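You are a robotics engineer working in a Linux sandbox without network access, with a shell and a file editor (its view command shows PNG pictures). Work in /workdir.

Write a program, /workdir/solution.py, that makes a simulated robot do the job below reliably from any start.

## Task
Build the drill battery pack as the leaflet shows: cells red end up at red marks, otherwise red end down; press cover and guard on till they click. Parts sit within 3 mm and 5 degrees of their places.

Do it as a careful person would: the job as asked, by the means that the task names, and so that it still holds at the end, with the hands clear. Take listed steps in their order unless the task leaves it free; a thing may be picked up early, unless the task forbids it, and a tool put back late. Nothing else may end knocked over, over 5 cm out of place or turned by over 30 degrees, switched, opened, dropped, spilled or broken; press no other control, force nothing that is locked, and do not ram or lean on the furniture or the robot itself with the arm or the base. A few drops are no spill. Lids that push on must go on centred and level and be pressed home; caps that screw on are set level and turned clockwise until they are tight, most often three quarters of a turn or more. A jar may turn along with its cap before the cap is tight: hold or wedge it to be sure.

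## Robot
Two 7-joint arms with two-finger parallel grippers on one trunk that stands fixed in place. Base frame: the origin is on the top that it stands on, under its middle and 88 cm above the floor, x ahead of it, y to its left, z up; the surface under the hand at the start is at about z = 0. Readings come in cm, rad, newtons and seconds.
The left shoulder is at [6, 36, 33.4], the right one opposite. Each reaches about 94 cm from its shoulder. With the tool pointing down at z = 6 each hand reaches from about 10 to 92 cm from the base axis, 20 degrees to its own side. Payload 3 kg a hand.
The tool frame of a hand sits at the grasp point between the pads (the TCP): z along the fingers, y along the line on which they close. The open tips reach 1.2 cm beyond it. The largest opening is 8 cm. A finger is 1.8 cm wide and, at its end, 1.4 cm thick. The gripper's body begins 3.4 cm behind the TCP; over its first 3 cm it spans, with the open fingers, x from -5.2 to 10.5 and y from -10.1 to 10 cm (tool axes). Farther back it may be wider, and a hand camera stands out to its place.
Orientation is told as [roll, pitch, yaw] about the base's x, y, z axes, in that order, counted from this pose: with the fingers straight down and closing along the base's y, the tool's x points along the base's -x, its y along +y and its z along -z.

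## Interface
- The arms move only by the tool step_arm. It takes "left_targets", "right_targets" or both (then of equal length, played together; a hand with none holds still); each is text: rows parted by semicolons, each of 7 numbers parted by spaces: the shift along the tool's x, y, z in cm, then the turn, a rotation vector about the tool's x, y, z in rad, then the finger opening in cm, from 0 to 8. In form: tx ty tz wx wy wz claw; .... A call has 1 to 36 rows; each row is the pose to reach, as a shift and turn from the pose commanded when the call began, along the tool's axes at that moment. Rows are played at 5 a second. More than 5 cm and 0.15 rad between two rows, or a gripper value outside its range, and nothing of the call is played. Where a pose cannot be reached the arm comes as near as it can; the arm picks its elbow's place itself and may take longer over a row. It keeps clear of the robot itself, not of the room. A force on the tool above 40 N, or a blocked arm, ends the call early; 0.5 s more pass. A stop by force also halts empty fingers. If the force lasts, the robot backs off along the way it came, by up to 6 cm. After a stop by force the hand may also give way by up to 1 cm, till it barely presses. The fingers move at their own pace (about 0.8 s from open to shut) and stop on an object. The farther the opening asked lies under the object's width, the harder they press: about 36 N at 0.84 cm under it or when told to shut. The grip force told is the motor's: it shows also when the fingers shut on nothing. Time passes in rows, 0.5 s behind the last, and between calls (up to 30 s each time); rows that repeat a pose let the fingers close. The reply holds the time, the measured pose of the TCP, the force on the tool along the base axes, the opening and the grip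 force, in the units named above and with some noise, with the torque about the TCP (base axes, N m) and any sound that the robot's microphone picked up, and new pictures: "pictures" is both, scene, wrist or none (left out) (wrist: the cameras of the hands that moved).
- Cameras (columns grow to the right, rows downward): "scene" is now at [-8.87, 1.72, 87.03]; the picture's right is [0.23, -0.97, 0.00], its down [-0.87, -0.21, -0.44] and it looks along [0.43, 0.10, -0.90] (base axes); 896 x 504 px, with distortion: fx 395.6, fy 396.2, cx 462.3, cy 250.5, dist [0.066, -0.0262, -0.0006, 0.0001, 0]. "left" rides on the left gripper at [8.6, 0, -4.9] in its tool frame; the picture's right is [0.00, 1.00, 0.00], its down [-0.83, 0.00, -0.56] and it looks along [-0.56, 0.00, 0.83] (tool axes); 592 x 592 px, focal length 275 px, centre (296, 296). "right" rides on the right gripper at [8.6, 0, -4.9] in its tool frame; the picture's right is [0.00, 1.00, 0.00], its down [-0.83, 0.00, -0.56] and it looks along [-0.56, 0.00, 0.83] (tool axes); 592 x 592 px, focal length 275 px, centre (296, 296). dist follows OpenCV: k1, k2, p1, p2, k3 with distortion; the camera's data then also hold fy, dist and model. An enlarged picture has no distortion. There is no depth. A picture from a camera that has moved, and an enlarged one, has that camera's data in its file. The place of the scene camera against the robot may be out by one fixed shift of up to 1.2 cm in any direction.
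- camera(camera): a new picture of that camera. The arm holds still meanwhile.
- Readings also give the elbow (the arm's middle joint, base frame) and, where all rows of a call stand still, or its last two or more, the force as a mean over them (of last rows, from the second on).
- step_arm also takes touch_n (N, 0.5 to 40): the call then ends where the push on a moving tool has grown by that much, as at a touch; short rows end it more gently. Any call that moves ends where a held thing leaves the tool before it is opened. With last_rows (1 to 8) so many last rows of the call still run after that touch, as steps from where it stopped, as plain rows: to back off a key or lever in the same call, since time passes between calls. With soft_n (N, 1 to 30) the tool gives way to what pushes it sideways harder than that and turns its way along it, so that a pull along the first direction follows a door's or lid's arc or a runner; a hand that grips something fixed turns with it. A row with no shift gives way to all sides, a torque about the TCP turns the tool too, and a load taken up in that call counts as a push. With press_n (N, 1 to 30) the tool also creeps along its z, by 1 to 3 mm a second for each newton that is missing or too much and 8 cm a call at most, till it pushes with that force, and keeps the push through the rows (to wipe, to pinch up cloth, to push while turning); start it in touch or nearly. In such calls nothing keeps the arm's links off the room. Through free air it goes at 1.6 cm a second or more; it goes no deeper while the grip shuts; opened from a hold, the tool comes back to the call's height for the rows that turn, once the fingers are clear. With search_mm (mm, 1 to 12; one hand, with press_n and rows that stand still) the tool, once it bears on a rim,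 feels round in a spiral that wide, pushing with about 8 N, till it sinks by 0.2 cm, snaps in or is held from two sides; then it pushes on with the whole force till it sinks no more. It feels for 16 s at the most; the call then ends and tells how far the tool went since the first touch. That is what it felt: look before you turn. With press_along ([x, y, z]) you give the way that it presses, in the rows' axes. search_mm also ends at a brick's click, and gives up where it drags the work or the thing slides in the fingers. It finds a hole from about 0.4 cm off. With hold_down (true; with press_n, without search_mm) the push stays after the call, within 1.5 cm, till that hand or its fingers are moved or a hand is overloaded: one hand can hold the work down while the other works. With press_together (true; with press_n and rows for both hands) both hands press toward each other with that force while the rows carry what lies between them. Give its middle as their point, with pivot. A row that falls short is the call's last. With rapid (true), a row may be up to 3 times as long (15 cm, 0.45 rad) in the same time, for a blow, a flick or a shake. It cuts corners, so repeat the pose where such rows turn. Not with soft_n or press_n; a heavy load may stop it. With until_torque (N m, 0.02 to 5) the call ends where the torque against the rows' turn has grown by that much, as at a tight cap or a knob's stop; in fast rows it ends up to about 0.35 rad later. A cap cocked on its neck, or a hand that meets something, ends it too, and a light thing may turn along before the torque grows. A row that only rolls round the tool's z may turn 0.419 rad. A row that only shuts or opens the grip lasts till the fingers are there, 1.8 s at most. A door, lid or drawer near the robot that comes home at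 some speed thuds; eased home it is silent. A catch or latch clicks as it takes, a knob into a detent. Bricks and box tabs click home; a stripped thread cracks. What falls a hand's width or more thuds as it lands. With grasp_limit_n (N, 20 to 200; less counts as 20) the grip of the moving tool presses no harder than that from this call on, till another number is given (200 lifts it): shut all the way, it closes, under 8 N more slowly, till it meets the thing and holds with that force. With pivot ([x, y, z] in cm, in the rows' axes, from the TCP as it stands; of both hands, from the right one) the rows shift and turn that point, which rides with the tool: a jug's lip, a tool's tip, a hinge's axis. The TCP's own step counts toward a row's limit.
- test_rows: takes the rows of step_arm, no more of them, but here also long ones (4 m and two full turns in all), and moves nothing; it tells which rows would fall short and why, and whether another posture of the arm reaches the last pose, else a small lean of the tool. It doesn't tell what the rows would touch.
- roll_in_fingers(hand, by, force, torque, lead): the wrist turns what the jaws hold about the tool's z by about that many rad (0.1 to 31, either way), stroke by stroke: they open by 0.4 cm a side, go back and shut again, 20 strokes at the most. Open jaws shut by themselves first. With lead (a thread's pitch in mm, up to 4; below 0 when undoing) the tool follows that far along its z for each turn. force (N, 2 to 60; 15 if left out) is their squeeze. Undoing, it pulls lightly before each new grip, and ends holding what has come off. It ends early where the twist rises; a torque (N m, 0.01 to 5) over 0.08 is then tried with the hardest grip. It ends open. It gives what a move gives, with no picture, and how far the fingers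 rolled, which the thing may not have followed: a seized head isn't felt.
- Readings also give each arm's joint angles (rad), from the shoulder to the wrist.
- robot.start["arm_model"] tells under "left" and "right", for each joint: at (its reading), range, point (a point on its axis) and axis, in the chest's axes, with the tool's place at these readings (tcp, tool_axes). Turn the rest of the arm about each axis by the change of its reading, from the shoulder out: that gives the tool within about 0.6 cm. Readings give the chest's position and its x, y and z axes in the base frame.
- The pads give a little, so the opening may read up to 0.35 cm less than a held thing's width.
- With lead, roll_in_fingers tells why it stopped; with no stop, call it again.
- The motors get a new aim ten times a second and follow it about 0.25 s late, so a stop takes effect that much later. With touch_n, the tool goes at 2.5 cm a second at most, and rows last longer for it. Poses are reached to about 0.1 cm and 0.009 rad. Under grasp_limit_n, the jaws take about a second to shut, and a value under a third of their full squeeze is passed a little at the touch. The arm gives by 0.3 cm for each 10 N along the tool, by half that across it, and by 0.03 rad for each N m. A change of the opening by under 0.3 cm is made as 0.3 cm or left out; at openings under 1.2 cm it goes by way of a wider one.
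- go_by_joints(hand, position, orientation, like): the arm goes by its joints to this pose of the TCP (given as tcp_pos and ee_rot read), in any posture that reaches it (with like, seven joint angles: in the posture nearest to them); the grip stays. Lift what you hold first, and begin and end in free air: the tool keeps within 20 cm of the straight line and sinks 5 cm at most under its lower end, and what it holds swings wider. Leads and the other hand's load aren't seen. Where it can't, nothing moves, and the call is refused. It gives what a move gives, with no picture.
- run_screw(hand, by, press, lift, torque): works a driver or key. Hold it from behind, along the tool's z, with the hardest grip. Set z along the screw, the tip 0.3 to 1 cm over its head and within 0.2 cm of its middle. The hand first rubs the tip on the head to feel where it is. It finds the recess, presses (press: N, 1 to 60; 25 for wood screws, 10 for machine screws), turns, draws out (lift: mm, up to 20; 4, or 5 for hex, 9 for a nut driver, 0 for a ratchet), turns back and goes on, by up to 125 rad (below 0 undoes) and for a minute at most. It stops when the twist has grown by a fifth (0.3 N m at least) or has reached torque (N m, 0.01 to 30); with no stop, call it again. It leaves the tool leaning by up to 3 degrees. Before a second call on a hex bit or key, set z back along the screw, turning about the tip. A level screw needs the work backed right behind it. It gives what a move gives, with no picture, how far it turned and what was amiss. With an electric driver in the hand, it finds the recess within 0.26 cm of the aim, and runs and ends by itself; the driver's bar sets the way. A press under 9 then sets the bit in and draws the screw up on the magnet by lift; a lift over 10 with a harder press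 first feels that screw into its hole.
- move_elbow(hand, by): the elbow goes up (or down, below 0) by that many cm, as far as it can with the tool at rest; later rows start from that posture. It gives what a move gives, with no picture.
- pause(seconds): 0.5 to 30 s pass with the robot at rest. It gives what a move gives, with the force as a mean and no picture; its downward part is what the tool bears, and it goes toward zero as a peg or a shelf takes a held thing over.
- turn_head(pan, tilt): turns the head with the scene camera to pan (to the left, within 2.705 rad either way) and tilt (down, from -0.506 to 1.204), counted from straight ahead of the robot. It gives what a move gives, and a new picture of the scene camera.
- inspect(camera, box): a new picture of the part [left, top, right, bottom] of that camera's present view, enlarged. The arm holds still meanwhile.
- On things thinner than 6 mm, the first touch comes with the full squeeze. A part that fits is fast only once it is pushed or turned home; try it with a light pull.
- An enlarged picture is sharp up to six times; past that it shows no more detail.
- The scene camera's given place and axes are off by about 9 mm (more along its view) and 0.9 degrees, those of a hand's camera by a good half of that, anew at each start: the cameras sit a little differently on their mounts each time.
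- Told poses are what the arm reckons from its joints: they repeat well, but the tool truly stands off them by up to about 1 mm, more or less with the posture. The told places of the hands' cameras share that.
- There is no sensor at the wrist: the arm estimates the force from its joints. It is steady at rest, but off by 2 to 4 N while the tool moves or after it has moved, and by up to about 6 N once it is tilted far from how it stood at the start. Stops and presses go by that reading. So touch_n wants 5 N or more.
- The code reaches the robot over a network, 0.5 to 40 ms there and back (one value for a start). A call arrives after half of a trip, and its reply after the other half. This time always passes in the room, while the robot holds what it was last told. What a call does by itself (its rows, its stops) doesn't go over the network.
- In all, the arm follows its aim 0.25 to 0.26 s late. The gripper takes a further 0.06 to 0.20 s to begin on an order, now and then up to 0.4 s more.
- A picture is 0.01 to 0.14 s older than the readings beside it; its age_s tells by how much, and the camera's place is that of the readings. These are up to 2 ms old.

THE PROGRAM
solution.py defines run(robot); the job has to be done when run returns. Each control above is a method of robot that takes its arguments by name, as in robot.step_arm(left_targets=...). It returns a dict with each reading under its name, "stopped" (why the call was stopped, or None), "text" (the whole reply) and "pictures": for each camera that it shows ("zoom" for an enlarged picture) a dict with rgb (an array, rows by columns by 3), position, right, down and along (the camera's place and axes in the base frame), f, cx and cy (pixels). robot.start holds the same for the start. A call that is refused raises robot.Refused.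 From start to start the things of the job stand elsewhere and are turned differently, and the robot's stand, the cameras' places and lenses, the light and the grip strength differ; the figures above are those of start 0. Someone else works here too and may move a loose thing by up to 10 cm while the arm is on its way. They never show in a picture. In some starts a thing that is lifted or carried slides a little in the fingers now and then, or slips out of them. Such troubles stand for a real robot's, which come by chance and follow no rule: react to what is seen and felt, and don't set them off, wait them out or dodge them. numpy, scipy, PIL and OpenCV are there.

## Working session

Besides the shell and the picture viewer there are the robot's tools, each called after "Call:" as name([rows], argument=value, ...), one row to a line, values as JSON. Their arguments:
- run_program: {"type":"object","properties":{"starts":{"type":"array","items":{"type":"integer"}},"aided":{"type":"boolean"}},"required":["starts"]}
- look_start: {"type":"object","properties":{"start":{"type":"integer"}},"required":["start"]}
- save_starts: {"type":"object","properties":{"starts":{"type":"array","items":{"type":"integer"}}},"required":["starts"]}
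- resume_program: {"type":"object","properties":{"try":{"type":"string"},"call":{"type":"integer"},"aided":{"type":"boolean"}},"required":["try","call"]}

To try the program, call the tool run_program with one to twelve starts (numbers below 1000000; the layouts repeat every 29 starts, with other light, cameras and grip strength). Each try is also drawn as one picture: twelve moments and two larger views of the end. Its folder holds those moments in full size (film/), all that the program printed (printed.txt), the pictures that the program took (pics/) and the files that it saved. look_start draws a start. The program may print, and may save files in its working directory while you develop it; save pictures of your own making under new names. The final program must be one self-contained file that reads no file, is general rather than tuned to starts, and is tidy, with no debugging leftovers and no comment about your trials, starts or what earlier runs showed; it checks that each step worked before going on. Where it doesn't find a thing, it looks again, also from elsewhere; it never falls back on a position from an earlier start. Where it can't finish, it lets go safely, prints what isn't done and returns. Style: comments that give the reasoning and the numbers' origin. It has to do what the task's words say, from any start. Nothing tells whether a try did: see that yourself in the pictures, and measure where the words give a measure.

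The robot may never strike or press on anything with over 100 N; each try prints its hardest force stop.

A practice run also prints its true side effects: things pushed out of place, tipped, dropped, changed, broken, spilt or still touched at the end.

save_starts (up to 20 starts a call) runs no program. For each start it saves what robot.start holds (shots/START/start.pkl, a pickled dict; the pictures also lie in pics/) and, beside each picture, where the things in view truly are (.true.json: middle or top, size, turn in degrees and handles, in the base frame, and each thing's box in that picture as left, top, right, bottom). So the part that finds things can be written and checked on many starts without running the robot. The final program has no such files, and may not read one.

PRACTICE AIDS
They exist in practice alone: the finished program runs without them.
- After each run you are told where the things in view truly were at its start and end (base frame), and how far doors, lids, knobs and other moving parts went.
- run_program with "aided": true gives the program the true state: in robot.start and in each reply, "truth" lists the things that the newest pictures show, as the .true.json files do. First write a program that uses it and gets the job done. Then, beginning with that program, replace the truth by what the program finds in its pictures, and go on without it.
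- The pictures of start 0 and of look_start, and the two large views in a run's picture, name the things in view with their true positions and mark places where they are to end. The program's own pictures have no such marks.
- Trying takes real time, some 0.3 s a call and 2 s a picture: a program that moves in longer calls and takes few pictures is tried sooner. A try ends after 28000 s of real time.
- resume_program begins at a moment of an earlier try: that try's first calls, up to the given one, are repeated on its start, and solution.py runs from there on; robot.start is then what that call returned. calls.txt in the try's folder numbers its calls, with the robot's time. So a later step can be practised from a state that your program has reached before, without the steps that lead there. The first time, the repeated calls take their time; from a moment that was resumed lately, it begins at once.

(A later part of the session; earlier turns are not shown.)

```bash
cd /workdir && cat src/a_base.py src/b_view.py
```

```text
"""Build the drill battery pack: back row, front row, link plate, cover, guard.

Lengths are in cm and angles in rad; a pose is a 4 x 4 matrix in the base frame.
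All measuring is done with the hand cameras, which are first calibrated on the case.
"""
from collections import namedtuple
from functools import lru_cache
from itertools import product

import cv2
import numpy as np
from scipy import ndimage
from scipy.optimize import least_squares
from scipy.spatial import cKDTree
from scipy.spatial.transform import Rotation

PI = np.pi

# Sizes of the parts, measured by fitting outlines to calibrated pictures. "Half" sizes run from
# the middle. A part's frame lies in the middle of its underside, with x along its length and
# pointing to the end with the tower. The case's frame lies in its top face, the cell's in its
# middle with z pointing to the red end.
BOARD_TOP = 0.9                     # the job board's thickness; the bench is z = 0
CASE_TOP, CASE_HALF = 3.3, (8.2, 3.8)
PITCH, ROW, POCKET_HALF = 2.64, 2.07, 1.17
MARK_HALF = (1.14, 0.863)           # a red and a white mark together
PIN_X, PIN_TOP = 7.1, 3.3
CELL_R, CELL_HALF, BEVEL = 1.1, 2.15, 0.1
BAND, CONTACT_R = 1.29, (0.88, 0.45)  # where the red starts; the contacts on the green and the red end
PLATE_HALF, PLATE_THICK = (7.7, 3.4), 0.3
TOWER_X, TOWER_HALF, TOWER_TOP = 2.6, (1.3, 1.1), 4.5
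COVER_HALF, COVER_TOP = (8.55, 4.15), 5.0
CHIMNEY_HALF, CHIMNEY_BORE, CHIMNEY_TOP = (1.7, 1.5), (1.4, 1.2), 7.2
GUARD_HALF, GUARD_TOP = (1.7, 1.5), 1.5

# Each part as upright prisms: middle (x), half size, corner radius, bottom, top, colour.
SHAPES = {
    'cell': [(0, (CELL_R, CELL_R), CELL_R, -CELL_HALF, CELL_HALF, 'cell')],
    'plate': [(0, PLATE_HALF, 0.43, 0, PLATE_THICK, 'blue'), (TOWER_X, TOWER_HALF, 0.05, PLATE_THICK, TOWER_TOP, 'dark')],
    'cover': [(0, COVER_HALF, 0.52, 0, COVER_TOP, 'red'), (TOWER_X, CHIMNEY_HALF, 0.05, COVER_TOP, CHIMNEY_TOP, 'red')],
    'guard': [(0, GUARD_HALF, 0.1, 0, GUARD_TOP, 'yellow')],
    'case': [(0, (8.5, 4.1), 0.4, -2.4, -1.1, 'dark'), (0, CASE_HALF, 0.4, -1.1, 0, 'dark')]
            + [(x, (0.3, 0.3), 0.3, 0, PIN_TOP, 'dark') for x in (-PIN_X, PIN_X)],
}
# The wooden fittings in the case's frame: x range, y range and top above the bench.
BOARD = ((-34.5, 34.5), (-7.1, 15.2), BOARD_TOP)
TRAY = ((-33.8, -9.0), (2.6, 12.8), 1.6)
JIG = ((-9.9, 9.9), (-5.4, 5.4), 2.1)

# The hand, from the robot's data sheet.
TIP = 1.2                           # the fingertips reach this far beyond the TCP
DOWN = np.diag([-1.0, 1.0, -1.0])   # the tool's axes at roll, pitch, yaw = 0
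CAMERA_PLACE = np.array([8.6, 0.0, -4.9])
CAMERA_AXES = Rotation.from_matrix([[0, -0.8267, -0.5627], [1, 0, 0], [0, -0.5627, 0.8267]]).as_matrix()


class Trouble(Exception):
    """A step did not work out; the text says which."""


# ---------------------------------------------------------------- geometry

def pose(place=(0, 0, 0), axes=np.eye(3)):
    result = np.eye(4)
    result[:3, :3], result[:3, 3] = axes, place
    return result


def shift(x=0.0, y=0.0, z=0.0):
    return pose((x, y, z))


def turn(x=0.0, y=0.0, z=0.0):
    return pose(axes=Rotation.from_rotvec([x, y, z]).as_matrix())


def step(six):
    """The pose made of a shift and a rotation vector."""
    return pose(six[:3], cv2.Rodrigues(np.array(six[3:6], float))[0])


def between(start, end):
    """The shift and rotation vector from one pose to another, along the first one's axes."""
    change = inverse(start) @ end
    return np.r_[change[:3, 3], Rotation.from_matrix(change[:3, :3]).as_rotvec()]


def inverse(frame):
    return pose(-frame[:3, :3].T @ frame[:3, 3], frame[:3, :3].T)


def apply(frame, points):
    return np.asarray(points, float) @ frame[:3, :3].T + frame[:3, 3]


def apply_all(frames, points):
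    return points @ frames[:, :3, :3].transpose(0, 2, 1) + frames[:, None, :3, 3]


def unit(vector):
    return vector / np.maximum(np.linalg.norm(vector, axis=-1, keepdims=True), 1e-9)


def length(vector):
    return float(np.linalg.norm(vector))


def heading(frame):
    return float(np.arctan2(frame[1, 0], frame[0, 0]))


def tool_pose(place, yaw=0.0, pitch=0.0):
    return shift(*place) @ turn(z=yaw) @ turn(y=pitch) @ pose(axes=DOWN)


def at_height(frame, z):
    return shift(z=z - frame[2, 3]) @ frame


def block(xs, ys, zs, gap=0.6):
    """Points that fill the box with these ranges, no farther apart than gap."""
    axes = [np.linspace(low, high, int(np.ceil(abs(high - low) / gap)) + 1) for low, high in (xs, ys, zs)]
    return np.stack(np.meshgrid(*axes, indexing='ij'), -1).reshape(-1, 3)


# ---------------------------------------------------------------- pictures

def ramp(value, low, high):
    return np.clip((value - low) / (high - low), 0, 1)


def tint(rgb, name):
    """How much white-balanced pixels show a colour, from 0 to 1. Ratios keep shadows out of it."""
    r, g, b = rgb[..., 0] + 6, rgb[..., 1] + 6, rgb[..., 2] + 6     # the 6 damps noise in the dark
    if name == 'green':
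        return ramp(g / np.maximum(r, b), 1.08, 1.28)
    if name == 'red':
        return ramp((r - g) / r - 2 * np.maximum(g - b, 0) / r, 0.1, 0.26)
    if name == 'blue':
        return ramp(b / np.maximum(r, 0.9 * g), 1.12, 1.35)
    if name == 'yellow':
        return ramp(g / b, 1.65, 2.05) * ramp(g / r, 0.66, 0.74) * ramp(r / g, 0.92, 1.0)
    if name == 'grey':
        return ramp(np.ptp(rgb, axis=-1) / g, 0.3, 0.2)
    if name == 'cell':
        return np.maximum(tint(rgb, 'green'), tint(rgb, 'red'))
    if name == 'dark':
        return ramp(np.maximum(np.maximum(r, g), b), 100, 70)
    raise ValueError(name)


def finger_blocks(opening):
    """Corners of the pads and of the slanting links behind them, in the tool frame."""
    pad = [(x, y, z) for x in (-0.9, 0.9) for y in (-0.1, 1.4) for z in (-0.9, TIP)]
    link = [(x, y, z) for x in (-1.0, 1.0) for y, z in ((0.8, -0.9), (1.5, 0.0), (1.2, -3.6), (3.0, -2.4), (3.0, -3.6))]
    return [(np.array(part) + (0, opening / 2, 0)) * (1, side, 1) for part in (pad, link) for side in (1, -1)]


class View:
    """A hand camera's picture, with the pose of the tool that it was taken from."""

    def __init__(self, picture, tool, opening, camera):
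        self.raw = picture['rgb']
        self.focal = float(picture['f'])
        self.centre = np.array([picture['cx'], picture['cy']]) - 0.5    # arrays count from a pixel's middle
        self.tool, self.opening, self.camera = tool, opening, camera
        self.cache = {}

    @property
    def frame(self):
        return self.tool @ self.camera.mount

    def pixels(self, local):
        return local[..., :2] / np.maximum(local[..., 2:], 0.3) * self.focal + self.centre

    def project(self, points):
        return self.pixels(apply(inverse(self.frame), points))

    def colours(self, pixels):
        if 'rgb' not in self.cache:
            self.cache['rgb'] = self.raw.astype(np.float32)
        return sample(self.cache['rgb'], pixels) * self.camera.balance

    def layer(self, name):
        if name not in self.cache:
            layer = tint(self.raw * self.camera.balance, name)
            if name == 'cell':                          # its grey contacts lie within its colours
                layer = np.maximum(layer, ndimage.binary_fill_holes(cv2.dilate(layer, np.ones((3, 3))) > 0.2)
                                   & (cv2.erode(layer, np.ones((3, 3))) < 0.2) & (self.layer('grey') > 0.5))
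            self.cache[name] = np.float32(layer)
        return self.cache[name]

    def hue(self):
        """The logarithms of red to green and of green to blue."""
        if 'hue' not in self.cache:
            self.cache['hue'] = -np.diff(np.log(cv2.blur(self.raw * self.camera.balance, (2, 2)) + 6), axis=2)
        return self.cache['hue']

    def region(self, points):
        """1 within the picture of the points' convex hull."""
        mask = np.zeros(self.raw.shape[:2], np.uint8)
        local = apply(inverse(self.frame), points)
        if (local[:, 2] > 0.5).any():
            cv2.fillConvexPoly(mask, cv2.convexHull(np.int32(self.pixels(local[local[:, 2] > 0.5]).round())), 1)
        return mask

    def to_grid(self, image, corner, grain, shape, z):
        """The image as it falls on a level grid at height z, with rows along x and columns along y."""
        lens = np.array([[self.focal, 0, self.centre[0]], [0, self.focal, self.centre[1]], [0, 0, 1]])
        spot = np.array([[0, grain, corner[0]], [grain, 0, corner[1]], [0, 0, z], [0, 0, 1]])
        return cv2.warpPerspective(image, lens @ inverse(self.frame)[:3] @ spot, shape[::-1], flags=cv2.WARP_INVERSE_MAP
                                   + (cv2.INTER_NEAREST if image.dtype == np.uint8 else cv2.INTER_LINEAR))

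    def open_part(self):
        """1 where the picture is not covered by the hand's own fingers or body."""
        if 'open' not in self.cache:
            body = block((-2.2, 2.2), (-10, 10), (-3.6, -3.4), 20)
            mask = np.float32(sum(self.region(apply(self.tool, part)) for part in finger_blocks(self.opening) + [body]) == 0)
            self.cache['open'] = cv2.erode(mask, np.ones((5, 5)), borderValue=0)
        return self.cache['open']

    def shows(self, pixels):
        return sample(self.open_part(), pixels) > 0.99


def sample(image, pixels):
    """The image's values at pixel places of any shape; zero outside it."""
    flat = pixels.reshape(-1, 2).astype(np.float32)
    width = 4096                                        # OpenCV's maps must stay under 32767 a side
    padded = np.zeros((-(-max(len(flat), 1) // width) * width, 2), np.float32)
    padded[:len(flat)] = flat
    values = cv2.remap(image, padded.reshape(-1, width, 2), None, cv2.INTER_LINEAR)
    return values.reshape((-1,) + image.shape[2:])[:len(flat)].reshape(pixels.shape[:-1] + image.shape[2:])


class Camera:
    """What is learnt about one hand camera: its pose on the tool and its white balance."""

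    def __init__(self):
        self.mount = pose(CAMERA_PLACE, CAMERA_AXES)
        self.balance = np.ones(3, np.float32)


# ---------------------------------------------------------------- outlines and their fit
# An outline is a list of (points, tangents, colour). Seen from the camera, the named colour lies
# to the left of the tangent. 'dark' and 'light' ask for a step in brightness instead.

def rounded_box(middle, half, radius, z, colour, gap=0.4):
    """The rim of a level rounded rectangle, counter-clockwise from above."""
    points, tangents = [], []
    for quarter in range(4):
        a, b = half if quarter % 2 == 0 else half[::-1]
        along = np.linspace(-1, 1, int(2 * (b - radius) / gap) + 3)[1:-1] * (b - radius)
        arc = np.linspace(0, PI / 2, int(1.6 * radius / gap + 0.5) + 2)[1:-1]
        side = np.r_[np.c_[np.full(len(along), a), along],
                     np.c_[a - radius + radius * np.cos(arc), b - radius + radius * np.sin(arc)]]
        direction = np.r_[np.tile([0, 1], (len(along), 1)), np.c_[-np.sin(arc), np.cos(arc)]]
        spin = turn(z=quarter * PI / 2)[:2, :2].T
        points.append(side @ spin + middle)
        tangents.append(direction @ spin)
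    points, tangents = np.concatenate(points), np.concatenate(tangents)
    return np.c_[points, np.full(len(points), z)], np.c_[tangents, np.zeros(len(points))], colour


CASE_OUTLINE = ([rounded_box((k * PITCH, 0), MARK_HALF, 0, 0, 'light') for k in range(-2, 3)]
                + [rounded_box((k * PITCH, y), (POCKET_HALF,) * 2, 0.73, 0, 'dark')
                   for k in range(-2, 3) for y in (-ROW, ROW)]
                + [rounded_box((0, 0), CASE_HALF, 0.4, 0, 'any')])


def corner_points(prism):
    """Points on the rounded corners of a prism's plan."""
    x, half, radius = prism[:3]
    angles = np.arange(0.025, 2 * PI, 0.05)
    ring = np.c_[np.cos(angles), np.sin(angles)]
    return np.sign(ring) * np.subtract(half, radius) + radius * ring + (x, 0)


def hull_points(prism, frame):
    plan = corner_points(prism)[::4]
    return apply(frame, np.r_[np.c_[plan, np.full(len(plan), prism[3])], np.c_[plan, np.full(len(plan), prism[4])]])


def silhouette(prism, eye):
    """The edges of a prism between the faces that the eye sees and those that it does not."""
    x, half, radius, low, high, colour = prism
    points, tangents, _ = rounded_box((x, 0), half, radius, 0, colour, 0.25 if half[0] < 2 else 0.5)
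    facing = np.cross(eye - points, tangents)[:, 2] > 0
    pieces = [(points[facing != seen] + (0, 0, z), tangents[facing != seen] * (way if seen else -way), colour)
              for z, seen, way in ((high, eye[2] > high, 1), (low, eye[2] < low, -1))]
    if facing.any() and high - low > 1:
        plan, heights = corner_points(prism), np.arange(low + 0.25, high - 0.2, 0.25)
        bearing = np.angle(((plan - eye[:2]) @ (1, 1j)) / (x - eye[:2] @ (1, 1j)))
        for spot, way in ((plan[bearing.argmin()], 1), (plan[bearing.argmax()], -1)):
            pieces.append((np.c_[np.tile(spot, (len(heights), 1)), heights], np.tile((0, 0, way), (len(heights), 1)), colour))
    return pieces


def cell_outline(eye, focal):
    """A cell's bevelled silhouette, the edge of its red band and the contact on the end in view."""
    pieces = silhouette(SHAPES['cell'][0], eye)
    for points, tangents, _ in pieces[:2]:              # of the bevel's two circles the outer one shows
        normals = np.cross(tangents, eye - points)
        narrow = abs(normals[:, 2]) > np.linalg.norm(normals[:, :2], axis=1)
        points *= np.where(narrow[:, None], (1 - BEVEL / CELL_R, 1 - BEVEL / CELL_R, 1), (1, 1, 1 - BEVEL / CELL_HALF))
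    points, tangents, _ = rounded_box((0, 0), (CELL_R,) * 2, CELL_R, BAND, 'red', 0.25)
    near = np.cross(unit(eye - points), tangents)[:, 2] > 0.15
    pieces.append((points[near], tangents[near], 'red'))
    end = np.sign(eye[2])
    radius = CONTACT_R[int(end > 0)]
    if (CELL_R - radius) * focal / length(eye) < 3.5:   # so thin a ring round the contact is a blur
        del pieces[int(end < 0)]
    elif abs(eye[2]) - CELL_HALF > 0.3 * length(eye):
        points, tangents, _ = rounded_box((0, 0), (radius,) * 2, radius, end * CELL_HALF, 'cell', 0.25)
        pieces.append((points, -end * tangents, 'cell'))
    return pieces


def outline_of(kind, eye, focal):
    """A part's outline for an eye at this place in the part's frame."""
    if kind == 'case':
        return CASE_OUTLINE
    if kind == 'cell':
        return cell_outline(eye, focal)
    pieces = [piece for prism in SHAPES[kind] for piece in silhouette(prism, eye)]
    if kind == 'cover':
        pieces.append(rounded_box((TOWER_X, 0), CHIMNEY_BORE, 0, CHIMNEY_TOP, 'dark', 0.25))
    return pieces


def find_edges(view, frame, kind, reach, floor):
    """Looks for the edge of each outline point above the floor, within reach (cm) across it.

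    Returns the points in view, the edges' normals in the picture, the edges' places along those
    normals, and which of them were found.
    """
    to_camera = inverse(view.frame) @ frame
    outline = outline_of(kind, inverse(to_camera)[:3, 3], view.focal)
    points = np.concatenate([piece[0] for piece in outline])
    tangents = np.concatenate([piece[1] for piece in outline])
    names = np.concatenate([[piece[2]] * len(piece[0]) for piece in outline])
    local = apply(to_camera, points)
    spots = view.pixels(local)
    along = unit(view.pixels(apply(to_camera, points + 0.01 * tangents)) - spots)
    normals = along[:, ::-1] * (-1, 1)                  # these point away from the named colour
    keep = (local[:, 2] > 1) & (apply(frame, points)[:, 2] > floor)
    keep &= view.shows(spots + 3 * normals) & view.shows(spots - 3 * normals)
    points, names, spots, along, normals = points[keep], names[keep], spots[keep], along[keep], normals[keep]
    if not keep.any():
        return points, normals, np.zeros(0), np.zeros(0, bool)
    width = np.clip(reach * view.focal / np.median(local[keep, 2]), 2, 40)
    offsets = np.arange(-int(width) - 3, int(width) + 3.1, 0.5)
    across = spots[:, None] + normals[:, None] * offsets[:, None]
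    profile = sum(view.colours(across + k * along[:, None]) for k in (-1.5, 0, 1.5)) / 3
    # Steps are taken over 2 px; the colours on both sides are read 2.5 px from the edge.
    strength = np.linalg.norm(profile[:, 7:-3] - profile[:, 3:-7], axis=2)
    inner, outer, offsets = profile[:, :-10], profile[:, 10:], offsets[5:-5]
    fits = np.ones_like(strength)
    for name in set(names):
        rows = names == name
        if name in ('dark', 'light'):
            brighter = inner[rows].max(2) > outer[rows].max(2)
            fits[rows] = brighter == (name == 'light')
        elif name != 'any':
            fits[rows] = tint(inner[rows], name) * (1 - 0.8 * tint(outer[rows], name))
    peak = (strength[:, 1:-1] >= strength[:, :-2]) & (strength[:, 1:-1] > strength[:, 2:]) & (strength[:, 1:-1] > 5)
    peak &= view.shows(across[:, 6:-6]) & (fits[:, 1:-1] > 0.12)
    merit = peak * np.sqrt(strength[:, 1:-1]) * fits[:, 1:-1] / (1 + (offsets[1:-1] / width) ** 2)
    best, each = merit.argmax(1) + 1, np.arange(len(points))
    before, top, after = (strength[each, best + k] for k in (-1, 0, 1))
    fine = 0.25 * (before - after) / np.minimum(before - 2 * top + after, -1e-6)    # the parabola's crest
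    return points, normals, (spots * normals).sum(1) + offsets[best] + fine, merit.max(1) > 0


def fit_part(views, kind, guess, spread, reaches=(0.5, 0.25, 0.12), axes=np.eye(3), floor=-9.0):
    """Moves a part from the guessed pose until its outline lies on the pictures' edges.

    spread tells how far it is expected from there: three shifts and three turns, along axes.
    Returns the pose and the share of the outline in view that has an edge within 0.06 cm or 1 px.
    """
    spread, x, hinge = np.asarray(spread, float), np.zeros(6), pose(guess[:3, 3], axes)
    part = inverse(hinge) @ guess
    for reach in reaches:
        edges, scale, total = [], [], 0
        for view in views:
            to_hinge = inverse(view.frame) @ hinge
            points, normals, places, found = find_edges(view, hinge @ step(x) @ part, kind, reach, floor)
            edges.append((view, to_hinge, apply(part, points[found]), normals[found], places[found]))
            scale.append(view.focal / apply(to_hinge @ step(x) @ part, points[found])[:, 2])
            total += len(points)
        scale = np.concatenate(scale)
        if len(scale) < 12:
            return guess, 0.0

        def misses(x):
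            move = step(x)
            return np.concatenate([(view.pixels(apply(to_hinge @ move, points)) * normals).sum(1) - places
                                   for view, to_hinge, points, normals, places in edges])

        slope = np.array([misses(x + 1e-4 * row) - misses(x) for row in np.eye(6)]).T / 1e-4
        for tolerance in (reach / 2, reach / 4, reach / 6, reach / 6):
            # Cauchy weights. Neighbouring points err together, so each counts as 1 px of noise.
            miss = misses(x)
            weight = 1 / (1 + (miss / np.maximum(tolerance * scale, 0.5)) ** 2)
            x = x - np.linalg.solve(slope.T * weight @ slope + np.diag(spread ** -2),
                                    slope.T * weight @ miss + x / spread ** 2)
    return hinge @ step(x) @ part, float((abs(misses(x)) < np.maximum(0.06 * scale, 1)).sum() / total)


def calibrate(camera, sightings):
    """Sets the camera's mount so that the sightings (view, case's pose in the camera's frame) agree.

    Returns the level case's pose and the typical disagreement that is left, in cm.
    """
    nominal = pose(CAMERA_PLACE, CAMERA_AXES)
    first = sightings[0][0].tool @ nominal @ sightings[0][1]
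    guess = shift(*first[:2, 3], CASE_TOP) @ turn(z=heading(first))
    spots = block((-6, 6), (-3, 3), (0, 0), 6)

    def misses(x):
        case, mount = guess @ step([*x[:3], 0, 0, x[3]]), nominal @ step(x[4:])
        return np.array([np.cross(unit(apply(seen, spots)), apply(inverse(view.tool @ mount) @ case, spots))
                         for view, seen in sightings])

    # The data sheet's mount errors are 5 mm and half a degree; the case's height is known well.
    # A good sighting is right to 0.03, and arcsinh keeps a bad one from counting for much more.
    spread = np.array([2, 2, 0.05, 0.2] + [0.6] * 3 + [0.01] * 3)
    x = least_squares(lambda x: np.r_[np.arcsinh(misses(x).ravel() / 0.03), x / spread], np.zeros(10), x_scale=spread).x
    camera.mount = nominal @ step(x[4:])
    for view, _ in sightings:
        view.cache.pop('open', None)
    return guess @ step([*x[:3], 0, 0, x[3]]), np.median(np.linalg.norm(misses(x), axis=2))


def find_case(view, around, span):
    """Matches the bright strip of marks on its dark block against the picture, laid flat."""
    grain = 0.15
    ticks = np.arange(-span, span, grain)
    x, y = np.meshgrid(around[0] + ticks, around[1] + ticks, indexing='ij')
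    spots = view.project(np.dstack([x, y, np.full_like(x, CASE_TOP)]))
    flat = np.where(view.shows(spots), np.sqrt(view.colours(spots).max(2)), 12).astype(np.float32)
    u, v = np.meshgrid(*[np.arange(-60, 61) * grain] * 2, indexing='ij')
    best = (0.0, None)
    for yaw in np.radians(np.arange(-135, -44, 3)):     # its label faces the robot, give or take
        a, b = u * np.cos(yaw) + v * np.sin(yaw), v * np.cos(yaw) - u * np.sin(yaw)
        face = (abs(a) < CASE_HALF[0] - 0.3) & (abs(b) < CASE_HALF[1] - 0.3)
        marks = (abs(a) < 2.5 * PITCH) & (abs(b) < MARK_HALF[1]) & (abs((a / PITCH + 0.5) % 1 - 0.5) < MARK_HALF[0] / PITCH)
        pattern = np.where(face, marks - marks[face].mean(), 0).astype(np.float32)
        mean, power = (cv2.filter2D(image, -1, np.float32(face / face.sum())) for image in (flat, flat ** 2))
        match = cv2.filter2D(flat, -1, pattern / length(pattern)) / np.sqrt(face.sum() * (power - mean ** 2 + 1))
        spot = np.unravel_index(match.argmax(), match.shape)
        if match[spot] > best[0]:
            best = (match[spot], shift(x[spot], y[spot], CASE_TOP) @ turn(z=yaw))
    return best[1] if best[0] > 0.6 else None


def mark_colours(views, case):
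    """The colour of each pocket's mark, by (column, row); read beside its printed sign."""
    colours = {}
    for column, row in product(range(-2, 3), (-1, 1)):
        spots = apply(case, [(column * PITCH + x, row * 0.43, 0) for x in (-0.8, -0.65, 0.65, 0.8)])
        seen = [view.colours(view.project(spots))[view.shows(view.project(spots))] for view in views]
        colours[column, row] = np.median(np.concatenate(seen), axis=0)
    return colours
```

Call:
run_program(starts=[118,119,136,124])

```text
start 118: the program ran to its end; ended at 691 s after 366 calls; force stops 0; side effects: none; picture: runs/026_start118/film.png
truly, at the start (base frame, cm): pack cell middle [28.9, 45.4, 3.1], turned -98.0 degrees; pack cell middle [32.3, 39.6, 3.1], turned 90.0 degrees; pack cell middle [32.3, 34.4, 3.1], turned -90.0 degrees; pack cell middle [32.3, 29.2, 3.1], turned -90.0 degrees; pack cell middle [32.3, 24.0, 3.1], turned 90.0 degrees; pack cell middle [46.9, 45.9, 1.1], turned 90.0 degrees; pack cell middle [42.6, 37.9, 3.1], turned -40.0 degrees; pack cell middle [38.5, 34.4, 3.1], turned 90.0 degrees; pack cell middle [38.5, 29.2, 3.1], turned 90.0 degrees; pack cell middle [46.0, 14.9, 1.1], turned 89.0 degrees; link plate middle [22.2, -9.1, 3.2], turned -164.0 degrees; pack cover middle [37.4, -9.2, 4.5], turned -90.0 degrees; contact guard middle [23.9, 41.4, 1.7], turned 108.0 degrees; tire inflator plug middle [69.7, 15.0, 20.0], turned -90.0 degrees; tire inflator air chuck middle [54.0, 2.0, 14.3], turned -90.0 degrees; tire inflator middle [53.8, 10.0, 8.2], turned -90.0 degrees
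truly, at the end (base frame, cm): pack cell middle [25.7, 18.1, 3.5], turned -82.0 degrees; pack cell middle [25.8, 15.5, 3.5], turned 121.0 degrees; pack cell middle [25.7, 10.2, 3.5], turned -147.0 degrees; pack cell middle [29.9, 15.5, 3.5], turned -31.0 degrees; pack cell middle [29.9, 18.2, 3.5], turned 60.0 degrees; pack cell middle [25.8, 12.8, 3.5], turned -79.0 degrees; pack cell middle [29.8, 10.2, 3.5], turned -127.0 degrees; pack cell middle [29.9, 7.5, 3.5], turned 31.0 degrees; pack cell middle [29.9, 12.9, 3.5], turned 90.0 degrees; pack cell middle [25.8, 7.6, 3.5], turned 124.0 degrees; link plate middle [22.1, -9.2, 3.2], turned -164.0 degrees; pack cover middle [37.3, -9.3, 4.5], turned -90.0 degrees; contact guard middle [23.9, 41.3, 1.7], turned 108.0 degrees; arbor press lever middle [59.9, -37.3, 35.0], turned to -0.0 degrees (shut 0.0, open 110.0); hydraulic press ram middle [57.0, 72.0, 26.8], slid to 0.0 (shut 0.0, open 7.0); bench vise moving jaw middle [34.0, -73.4, 8.7], slid to 0.0 (shut -4.0, open 5.9)
truly, parts that move: hydraulic press ram slides from 0 (shut) to 70 (open) mm: 0 at the start, 0 to 0 on the way, 0 at the end; tire inflator pressure dial turns from 0 (shut) to 120 (open) degrees: 0 at the start, 0 to 0 on the way, 0 at the end; tire inflator start button slides from 0 (shut) to 4 (open) mm: -0 at the start, -0 to -0 on the way, -0 at the end; arbor press lever turns from 0 (shut) to 110 (open) degrees: -0 at the start, -0 to -0 on the way, -0 at the end; bench vise moving jaw slides from -40 (shut) to 59 (open) mm: 0 at the start, 0 to 0 on the way, 0 at the end
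Trouble: the cell slipped out of the right hand.
Trouble: the right hand has no clear way.
Trouble: the right hand has no clear way.
Trouble: the right hand did not get above the cell.
Trouble: the right hand was stopped on its way up.
Trouble: the right hand was stopped on its way up.
Trouble: there is no room to take the plate this way.
Trouble: a cell is not in its pocket as marked.
Trouble: there is no cell to be seen.
Trouble: there is no room to take the plate this way.
Trouble: a cell is not in its pocket as marked.
Trouble: there is no cell to be seen.
Not done: 2 of the cells, the plate, the cover, the guard.

start 119: the program ran to its end; ended at 694 s after 365 calls; force stops 0; side effects: inflator target was changed; picture: runs/026_start119/film.png
truly, at the start (base frame, cm): pack cell middle [32.3, 44.8, 3.1], turned -90.0 degrees; pack cell middle [32.3, 39.6, 3.1], turned 90.0 degrees; pack cell middle [32.3, 34.4, 3.1], turned -90.0 degrees; pack cell middle [32.3, 29.2, 3.1], turned -90.0 degrees; pack cell middle [32.3, 24.0, 3.1], turned 90.0 degrees; pack cell middle [38.5, 44.8, 3.1], turned -90.0 degrees; pack cell middle [38.5, 39.6, 3.1], turned -90.0 degrees; pack cell middle [38.5, 34.4, 3.1], turned 90.0 degrees; pack cell middle [38.5, 29.2, 3.1], turned 90.0 degrees; pack cell middle [36.4, 20.0, 3.1], turned -80.0 degrees; link plate middle [22.8, -16.3, 3.2], turned 88.0 degrees; pack cover middle [37.9, -6.1, 4.5], turned 83.0 degrees; contact guard middle [44.5, 13.7, 1.3], turned -65.0 degrees; tire inflator air chuck middle [54.0, 2.0, 14.3], turned -90.0 degrees; tire inflator plug middle [69.7, 15.0, 20.0], turned -90.0 degrees; hydraulic press ram middle [57.0, 72.0, 26.8], slid to 0.0 (shut 0.0, open 7.0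)
truly, at the end (base frame, cm): pack cell middle [25.7, 7.9, 3.4], turned 89.0 degrees; pack cell middle [25.7, 15.7, 3.4], turned 92.0 degrees; pack cell middle [25.7, 18.4, 3.4], turned -178.0 degrees; pack cell middle [25.7, 10.4, 3.4], turned -136.0 degrees; pack cell middle [25.7, 13.1, 3.4], turned -59.0 degrees; link plate middle [27.7, 13.2, 7.8], turned -90.0 degrees; pack cover middle [27.8, 13.1, 5.7], turned -90.0 degrees; contact guard middle [45.6, 13.2, 1.7], turned -151.0 degrees; arbor press lever middle [59.9, -37.3, 35.0], turned to -0.0 degrees (shut 0.0, open 110.0); hydraulic press ram middle [57.0, 72.0, 26.8], slid to 0.0 (shut 0.0, open 7.0); bench vise moving jaw middle [34.0, -73.4, 8.7], slid to 0.0 (shut -4.0, open 5.9); battery pack leaflet middle [21.2, 74.8, 13.3], turned -70.0 degrees
truly, parts that move: hydraulic press ram slides from 0 (shut) to 70 (open) mm: 0 at the start, 0 to 0 on the way, 0 at the end; tire inflator start button slides from 0 (shut) to 4 (open) mm: -0 at the start, -0 to -0 on the way, -0 at the end; arbor press lever turns from 0 (shut) to 110 (open) degrees: -0 at the start, -0 to -0 on the way, -0 at the end; tire inflator pressure dial turns from 0 (shut) to 120 (open) degrees: 0 at the start, 0 to 40.5 on the way, 40.5 at the end; bench vise moving jaw slides from -40 (shut) to 59 (open) mm: 0 at the start, 0 to 0 on the way, 0 at the end; arbor press ram slides from 0 (shut) to 60 (open) mm: -0 at the start, -0 to -0 on the way, -0 at the end
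Trouble: the right hand has no clear way.
Trouble: the right hand touched something on its way to the guard.
Trouble: the left hand touched something on its way to the guard.
Trouble: the guard slipped out of the right hand.
Trouble: there is no guard to be seen.
Trouble: there is no guard to be seen.
Trouble: there is no guard to be seen.
Not done: the guard.

start 136: the program ran to its end; ended at 303 s after 181 calls; force stops 0; side effects: none; picture: runs/026_start136/film.png
truly, at the start (base frame, cm): pack cell middle [32.3, 44.8, 3.1], turned -90.0 degrees; pack cell middle [32.3, 39.6, 3.1], turned 90.0 degrees; pack cell middle [29.3, 35.7, 3.1], turned 129.0 degrees; pack cell middle [32.3, 29.2, 3.1], turned -90.0 degrees; pack cell middle [32.3, 24.0, 3.1], turned 90.0 degrees; pack cell middle [37.3, 49.0, 2.2], turned 109.0 degrees; pack cell middle [46.3, 40.9, 1.1], turned 91.0 degrees; pack cell middle [38.5, 34.4, 3.1], turned 90.0 degrees; pack cell middle [38.5, 29.2, 3.1], turned 90.0 degrees; pack cell middle [46.2, 23.8, 1.1], turned -90.0 degrees; link plate middle [21.6, -9.7, 3.2], turned -34.0 degrees; pack cover middle [37.4, -9.2, 4.5], turned -90.0 degrees; contact guard middle [44.4, 14.9, 1.3], turned -33.0 degrees; tire inflator plug middle [69.7, 15.0, 20.0], turned -90.0 degrees; tire inflator air chuck middle [54.0, 2.0, 14.3], turned -90.0 degrees; hydraulic press ram middle [57.0, 72.0, 26.8], slid to 0.0 (shut 0.0, open 7.0)
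truly, at the end (base frame, cm): pack cell middle [29.9, 10.3, 3.5], turned 128.0 degrees; pack cell middle [25.7, 12.9, 3.5], turned 34.0 degrees; pack cell middle [46.0, 41.0, 1.1], turned 67.0 degrees; pack cell middle [29.9, 7.7, 3.5], turned 92.0 degrees; pack cell middle [29.9, 13.0, 3.5], turned 104.0 degrees; pack cell middle [46.2, 23.8, 1.1], turned -90.0 degrees; link plate middle [21.6, -9.7, 3.2], turned -34.0 degrees; pack cover middle [37.4, -9.2, 4.5], turned -90.0 degrees; contact guard middle [44.4, 14.9, 1.3], turned -32.0 degrees; arbor press lever middle [59.9, -37.3, 35.0], turned to -0.0 degrees (shut 0.0, open 110.0); hydraulic press ram middle [57.0, 72.0, 26.8], slid to 0.0 (shut 0.0, open 7.0); bench vise moving jaw middle [34.0, -73.4, 8.7], slid to 0.0 (shut -4.0, open 5.9)
truly, parts that move: hydraulic press ram slides from 0 (shut) to 70 (open) mm: 0 at the start, 0 to 0 on the way, 0 at the end; tire inflator start button slides from 0 (shut) to 4 (open) mm: -0 at the start, -0 to -0 on the way, -0 at the end; tire inflator pressure dial turns from 0 (shut) to 120 (open) degrees: 0 at the start, 0 to 0 on the way, 0 at the end; bench vise moving jaw slides from -40 (shut) to 59 (open) mm: 0 at the start, 0 to 0 on the way, 0 at the end; arbor press lever turns from 0 (shut) to 110 (open) degrees: -0 at the start, -0 to -0 on the way, -0 at the end
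Trouble: the right hand has no clear way.
Trouble: the hands cannot meet.
Trouble: the left hand has no room to set the cell down.
Trouble: the left hand has no room to set the cell down.
Trouble: the left hand has no room to set the cell down.
Trouble: the left hand has no room to set the cell down.
Trouble: the left hand has no room to set the cell down.
Not done: 2 of the cells, the plate, the cover, the guard.

start 124: the program ran to its end; ended at 262 s after 160 calls; force stops 0; side effects: none; picture: runs/026_start124/film.png
truly, at the start (base frame, cm): pack cell middle [28.9, 46.5, 1.1], turned 1.0 degrees; pack cell middle [32.3, 34.6, 3.1], turned 90.0 degrees; pack cell middle [28.5, 26.4, 3.1], turned 23.0 degrees; pack cell middle [32.3, 24.2, 3.1], turned -90.0 degrees; pack cell middle [32.3, 19.0, 3.1], turned 90.0 degrees; pack cell middle [38.9, 44.2, 2.2], turned -10.0 degrees; pack cell middle [46.6, 36.7, 1.1], turned -90.0 degrees; pack cell middle [38.5, 29.4, 3.1], turned 90.0 degrees; pack cell middle [38.5, 24.2, 3.1], turned 90.0 degrees; pack cell middle [37.4, 13.2, 3.1], turned 35.0 degrees; link plate middle [22.2, -16.4, 3.2], turned 140.0 degrees; pack cover middle [37.4, -14.2, 4.5], turned -90.0 degrees; contact guard middle [27.7, -3.7, 1.7], turned -178.0 degrees; tire inflator plug middle [69.7, 10.0, 20.0], turned -90.0 degrees; tire inflator air chuck middle [54.0, -3.0, 14.3], turned -90.0 degrees; tire inflator middle [53.8, 5.0, 8.2], turned -90.0 degrees
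truly, at the end (base frame, cm): pack cell middle [28.9, 46.5, 1.1], turned 1.0 degrees; pack cell middle [32.3, 34.6, 3.1], turned 90.0 degrees; pack cell middle [23.9, 31.7, 3.1], turned 35.0 degrees; pack cell middle [29.9, 5.4, 3.5], turned -122.0 degrees; pack cell middle [29.9, 13.4, 3.5], turned 60.0 degrees; pack cell middle [38.9, 44.2, 2.2], turned -10.0 degrees; pack cell middle [46.6, 36.7, 1.1], turned -90.0 degrees; pack cell middle [29.9, 2.8, 3.5], turned 89.0 degrees; pack cell middle [29.9, 8.0, 3.5], turned 105.0 degrees; pack cell middle [30.0, 10.7, 3.5], turned -54.0 degrees; link plate middle [22.2, -16.4, 3.2], turned 140.0 degrees; pack cover middle [37.4, -14.2, 4.5], turned -90.0 degrees; contact guard middle [27.7, -3.6, 1.7], turned -178.0 degrees; arbor press lever middle [59.9, -42.3, 35.0], turned to -0.0 degrees (shut 0.0, open 110.0); hydraulic press ram middle [57.0, 67.0, 26.8], slid to 0.0 (shut 0.0, open 7.0); battery pack leaflet middle [20.9, 70.0, 13.3], turned -58.0 degrees
truly, parts that move: tire inflator pressure dial turns from 0 (shut) to 120 (open) degrees: 0 at the start, 0 to 0 on the way, 0 at the end; tire inflator start button slides from 0 (shut) to 4 (open) mm: -0 at the start, -0 to -0 on the way, -0 at the end; hydraulic press ram slides from 0 (shut) to 70 (open) mm: 0 at the start, 0 to 0 on the way, 0 at the end; arbor press lever turns from 0 (shut) to 110 (open) degrees: -0 at the start, -0 to -0 on the way, -0 at the end
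Trouble: the cell is not where it was.
Trouble: the right hand did not get above the cell.
Trouble: the right hand did not get above the cell.
Trouble: the right hand did not get above the cell.
Trouble: the right hand did not get above the cell.
Trouble: the right hand did not get above the cell.
Not done: 5 of the cells, the plate, the cover, the guard.
```

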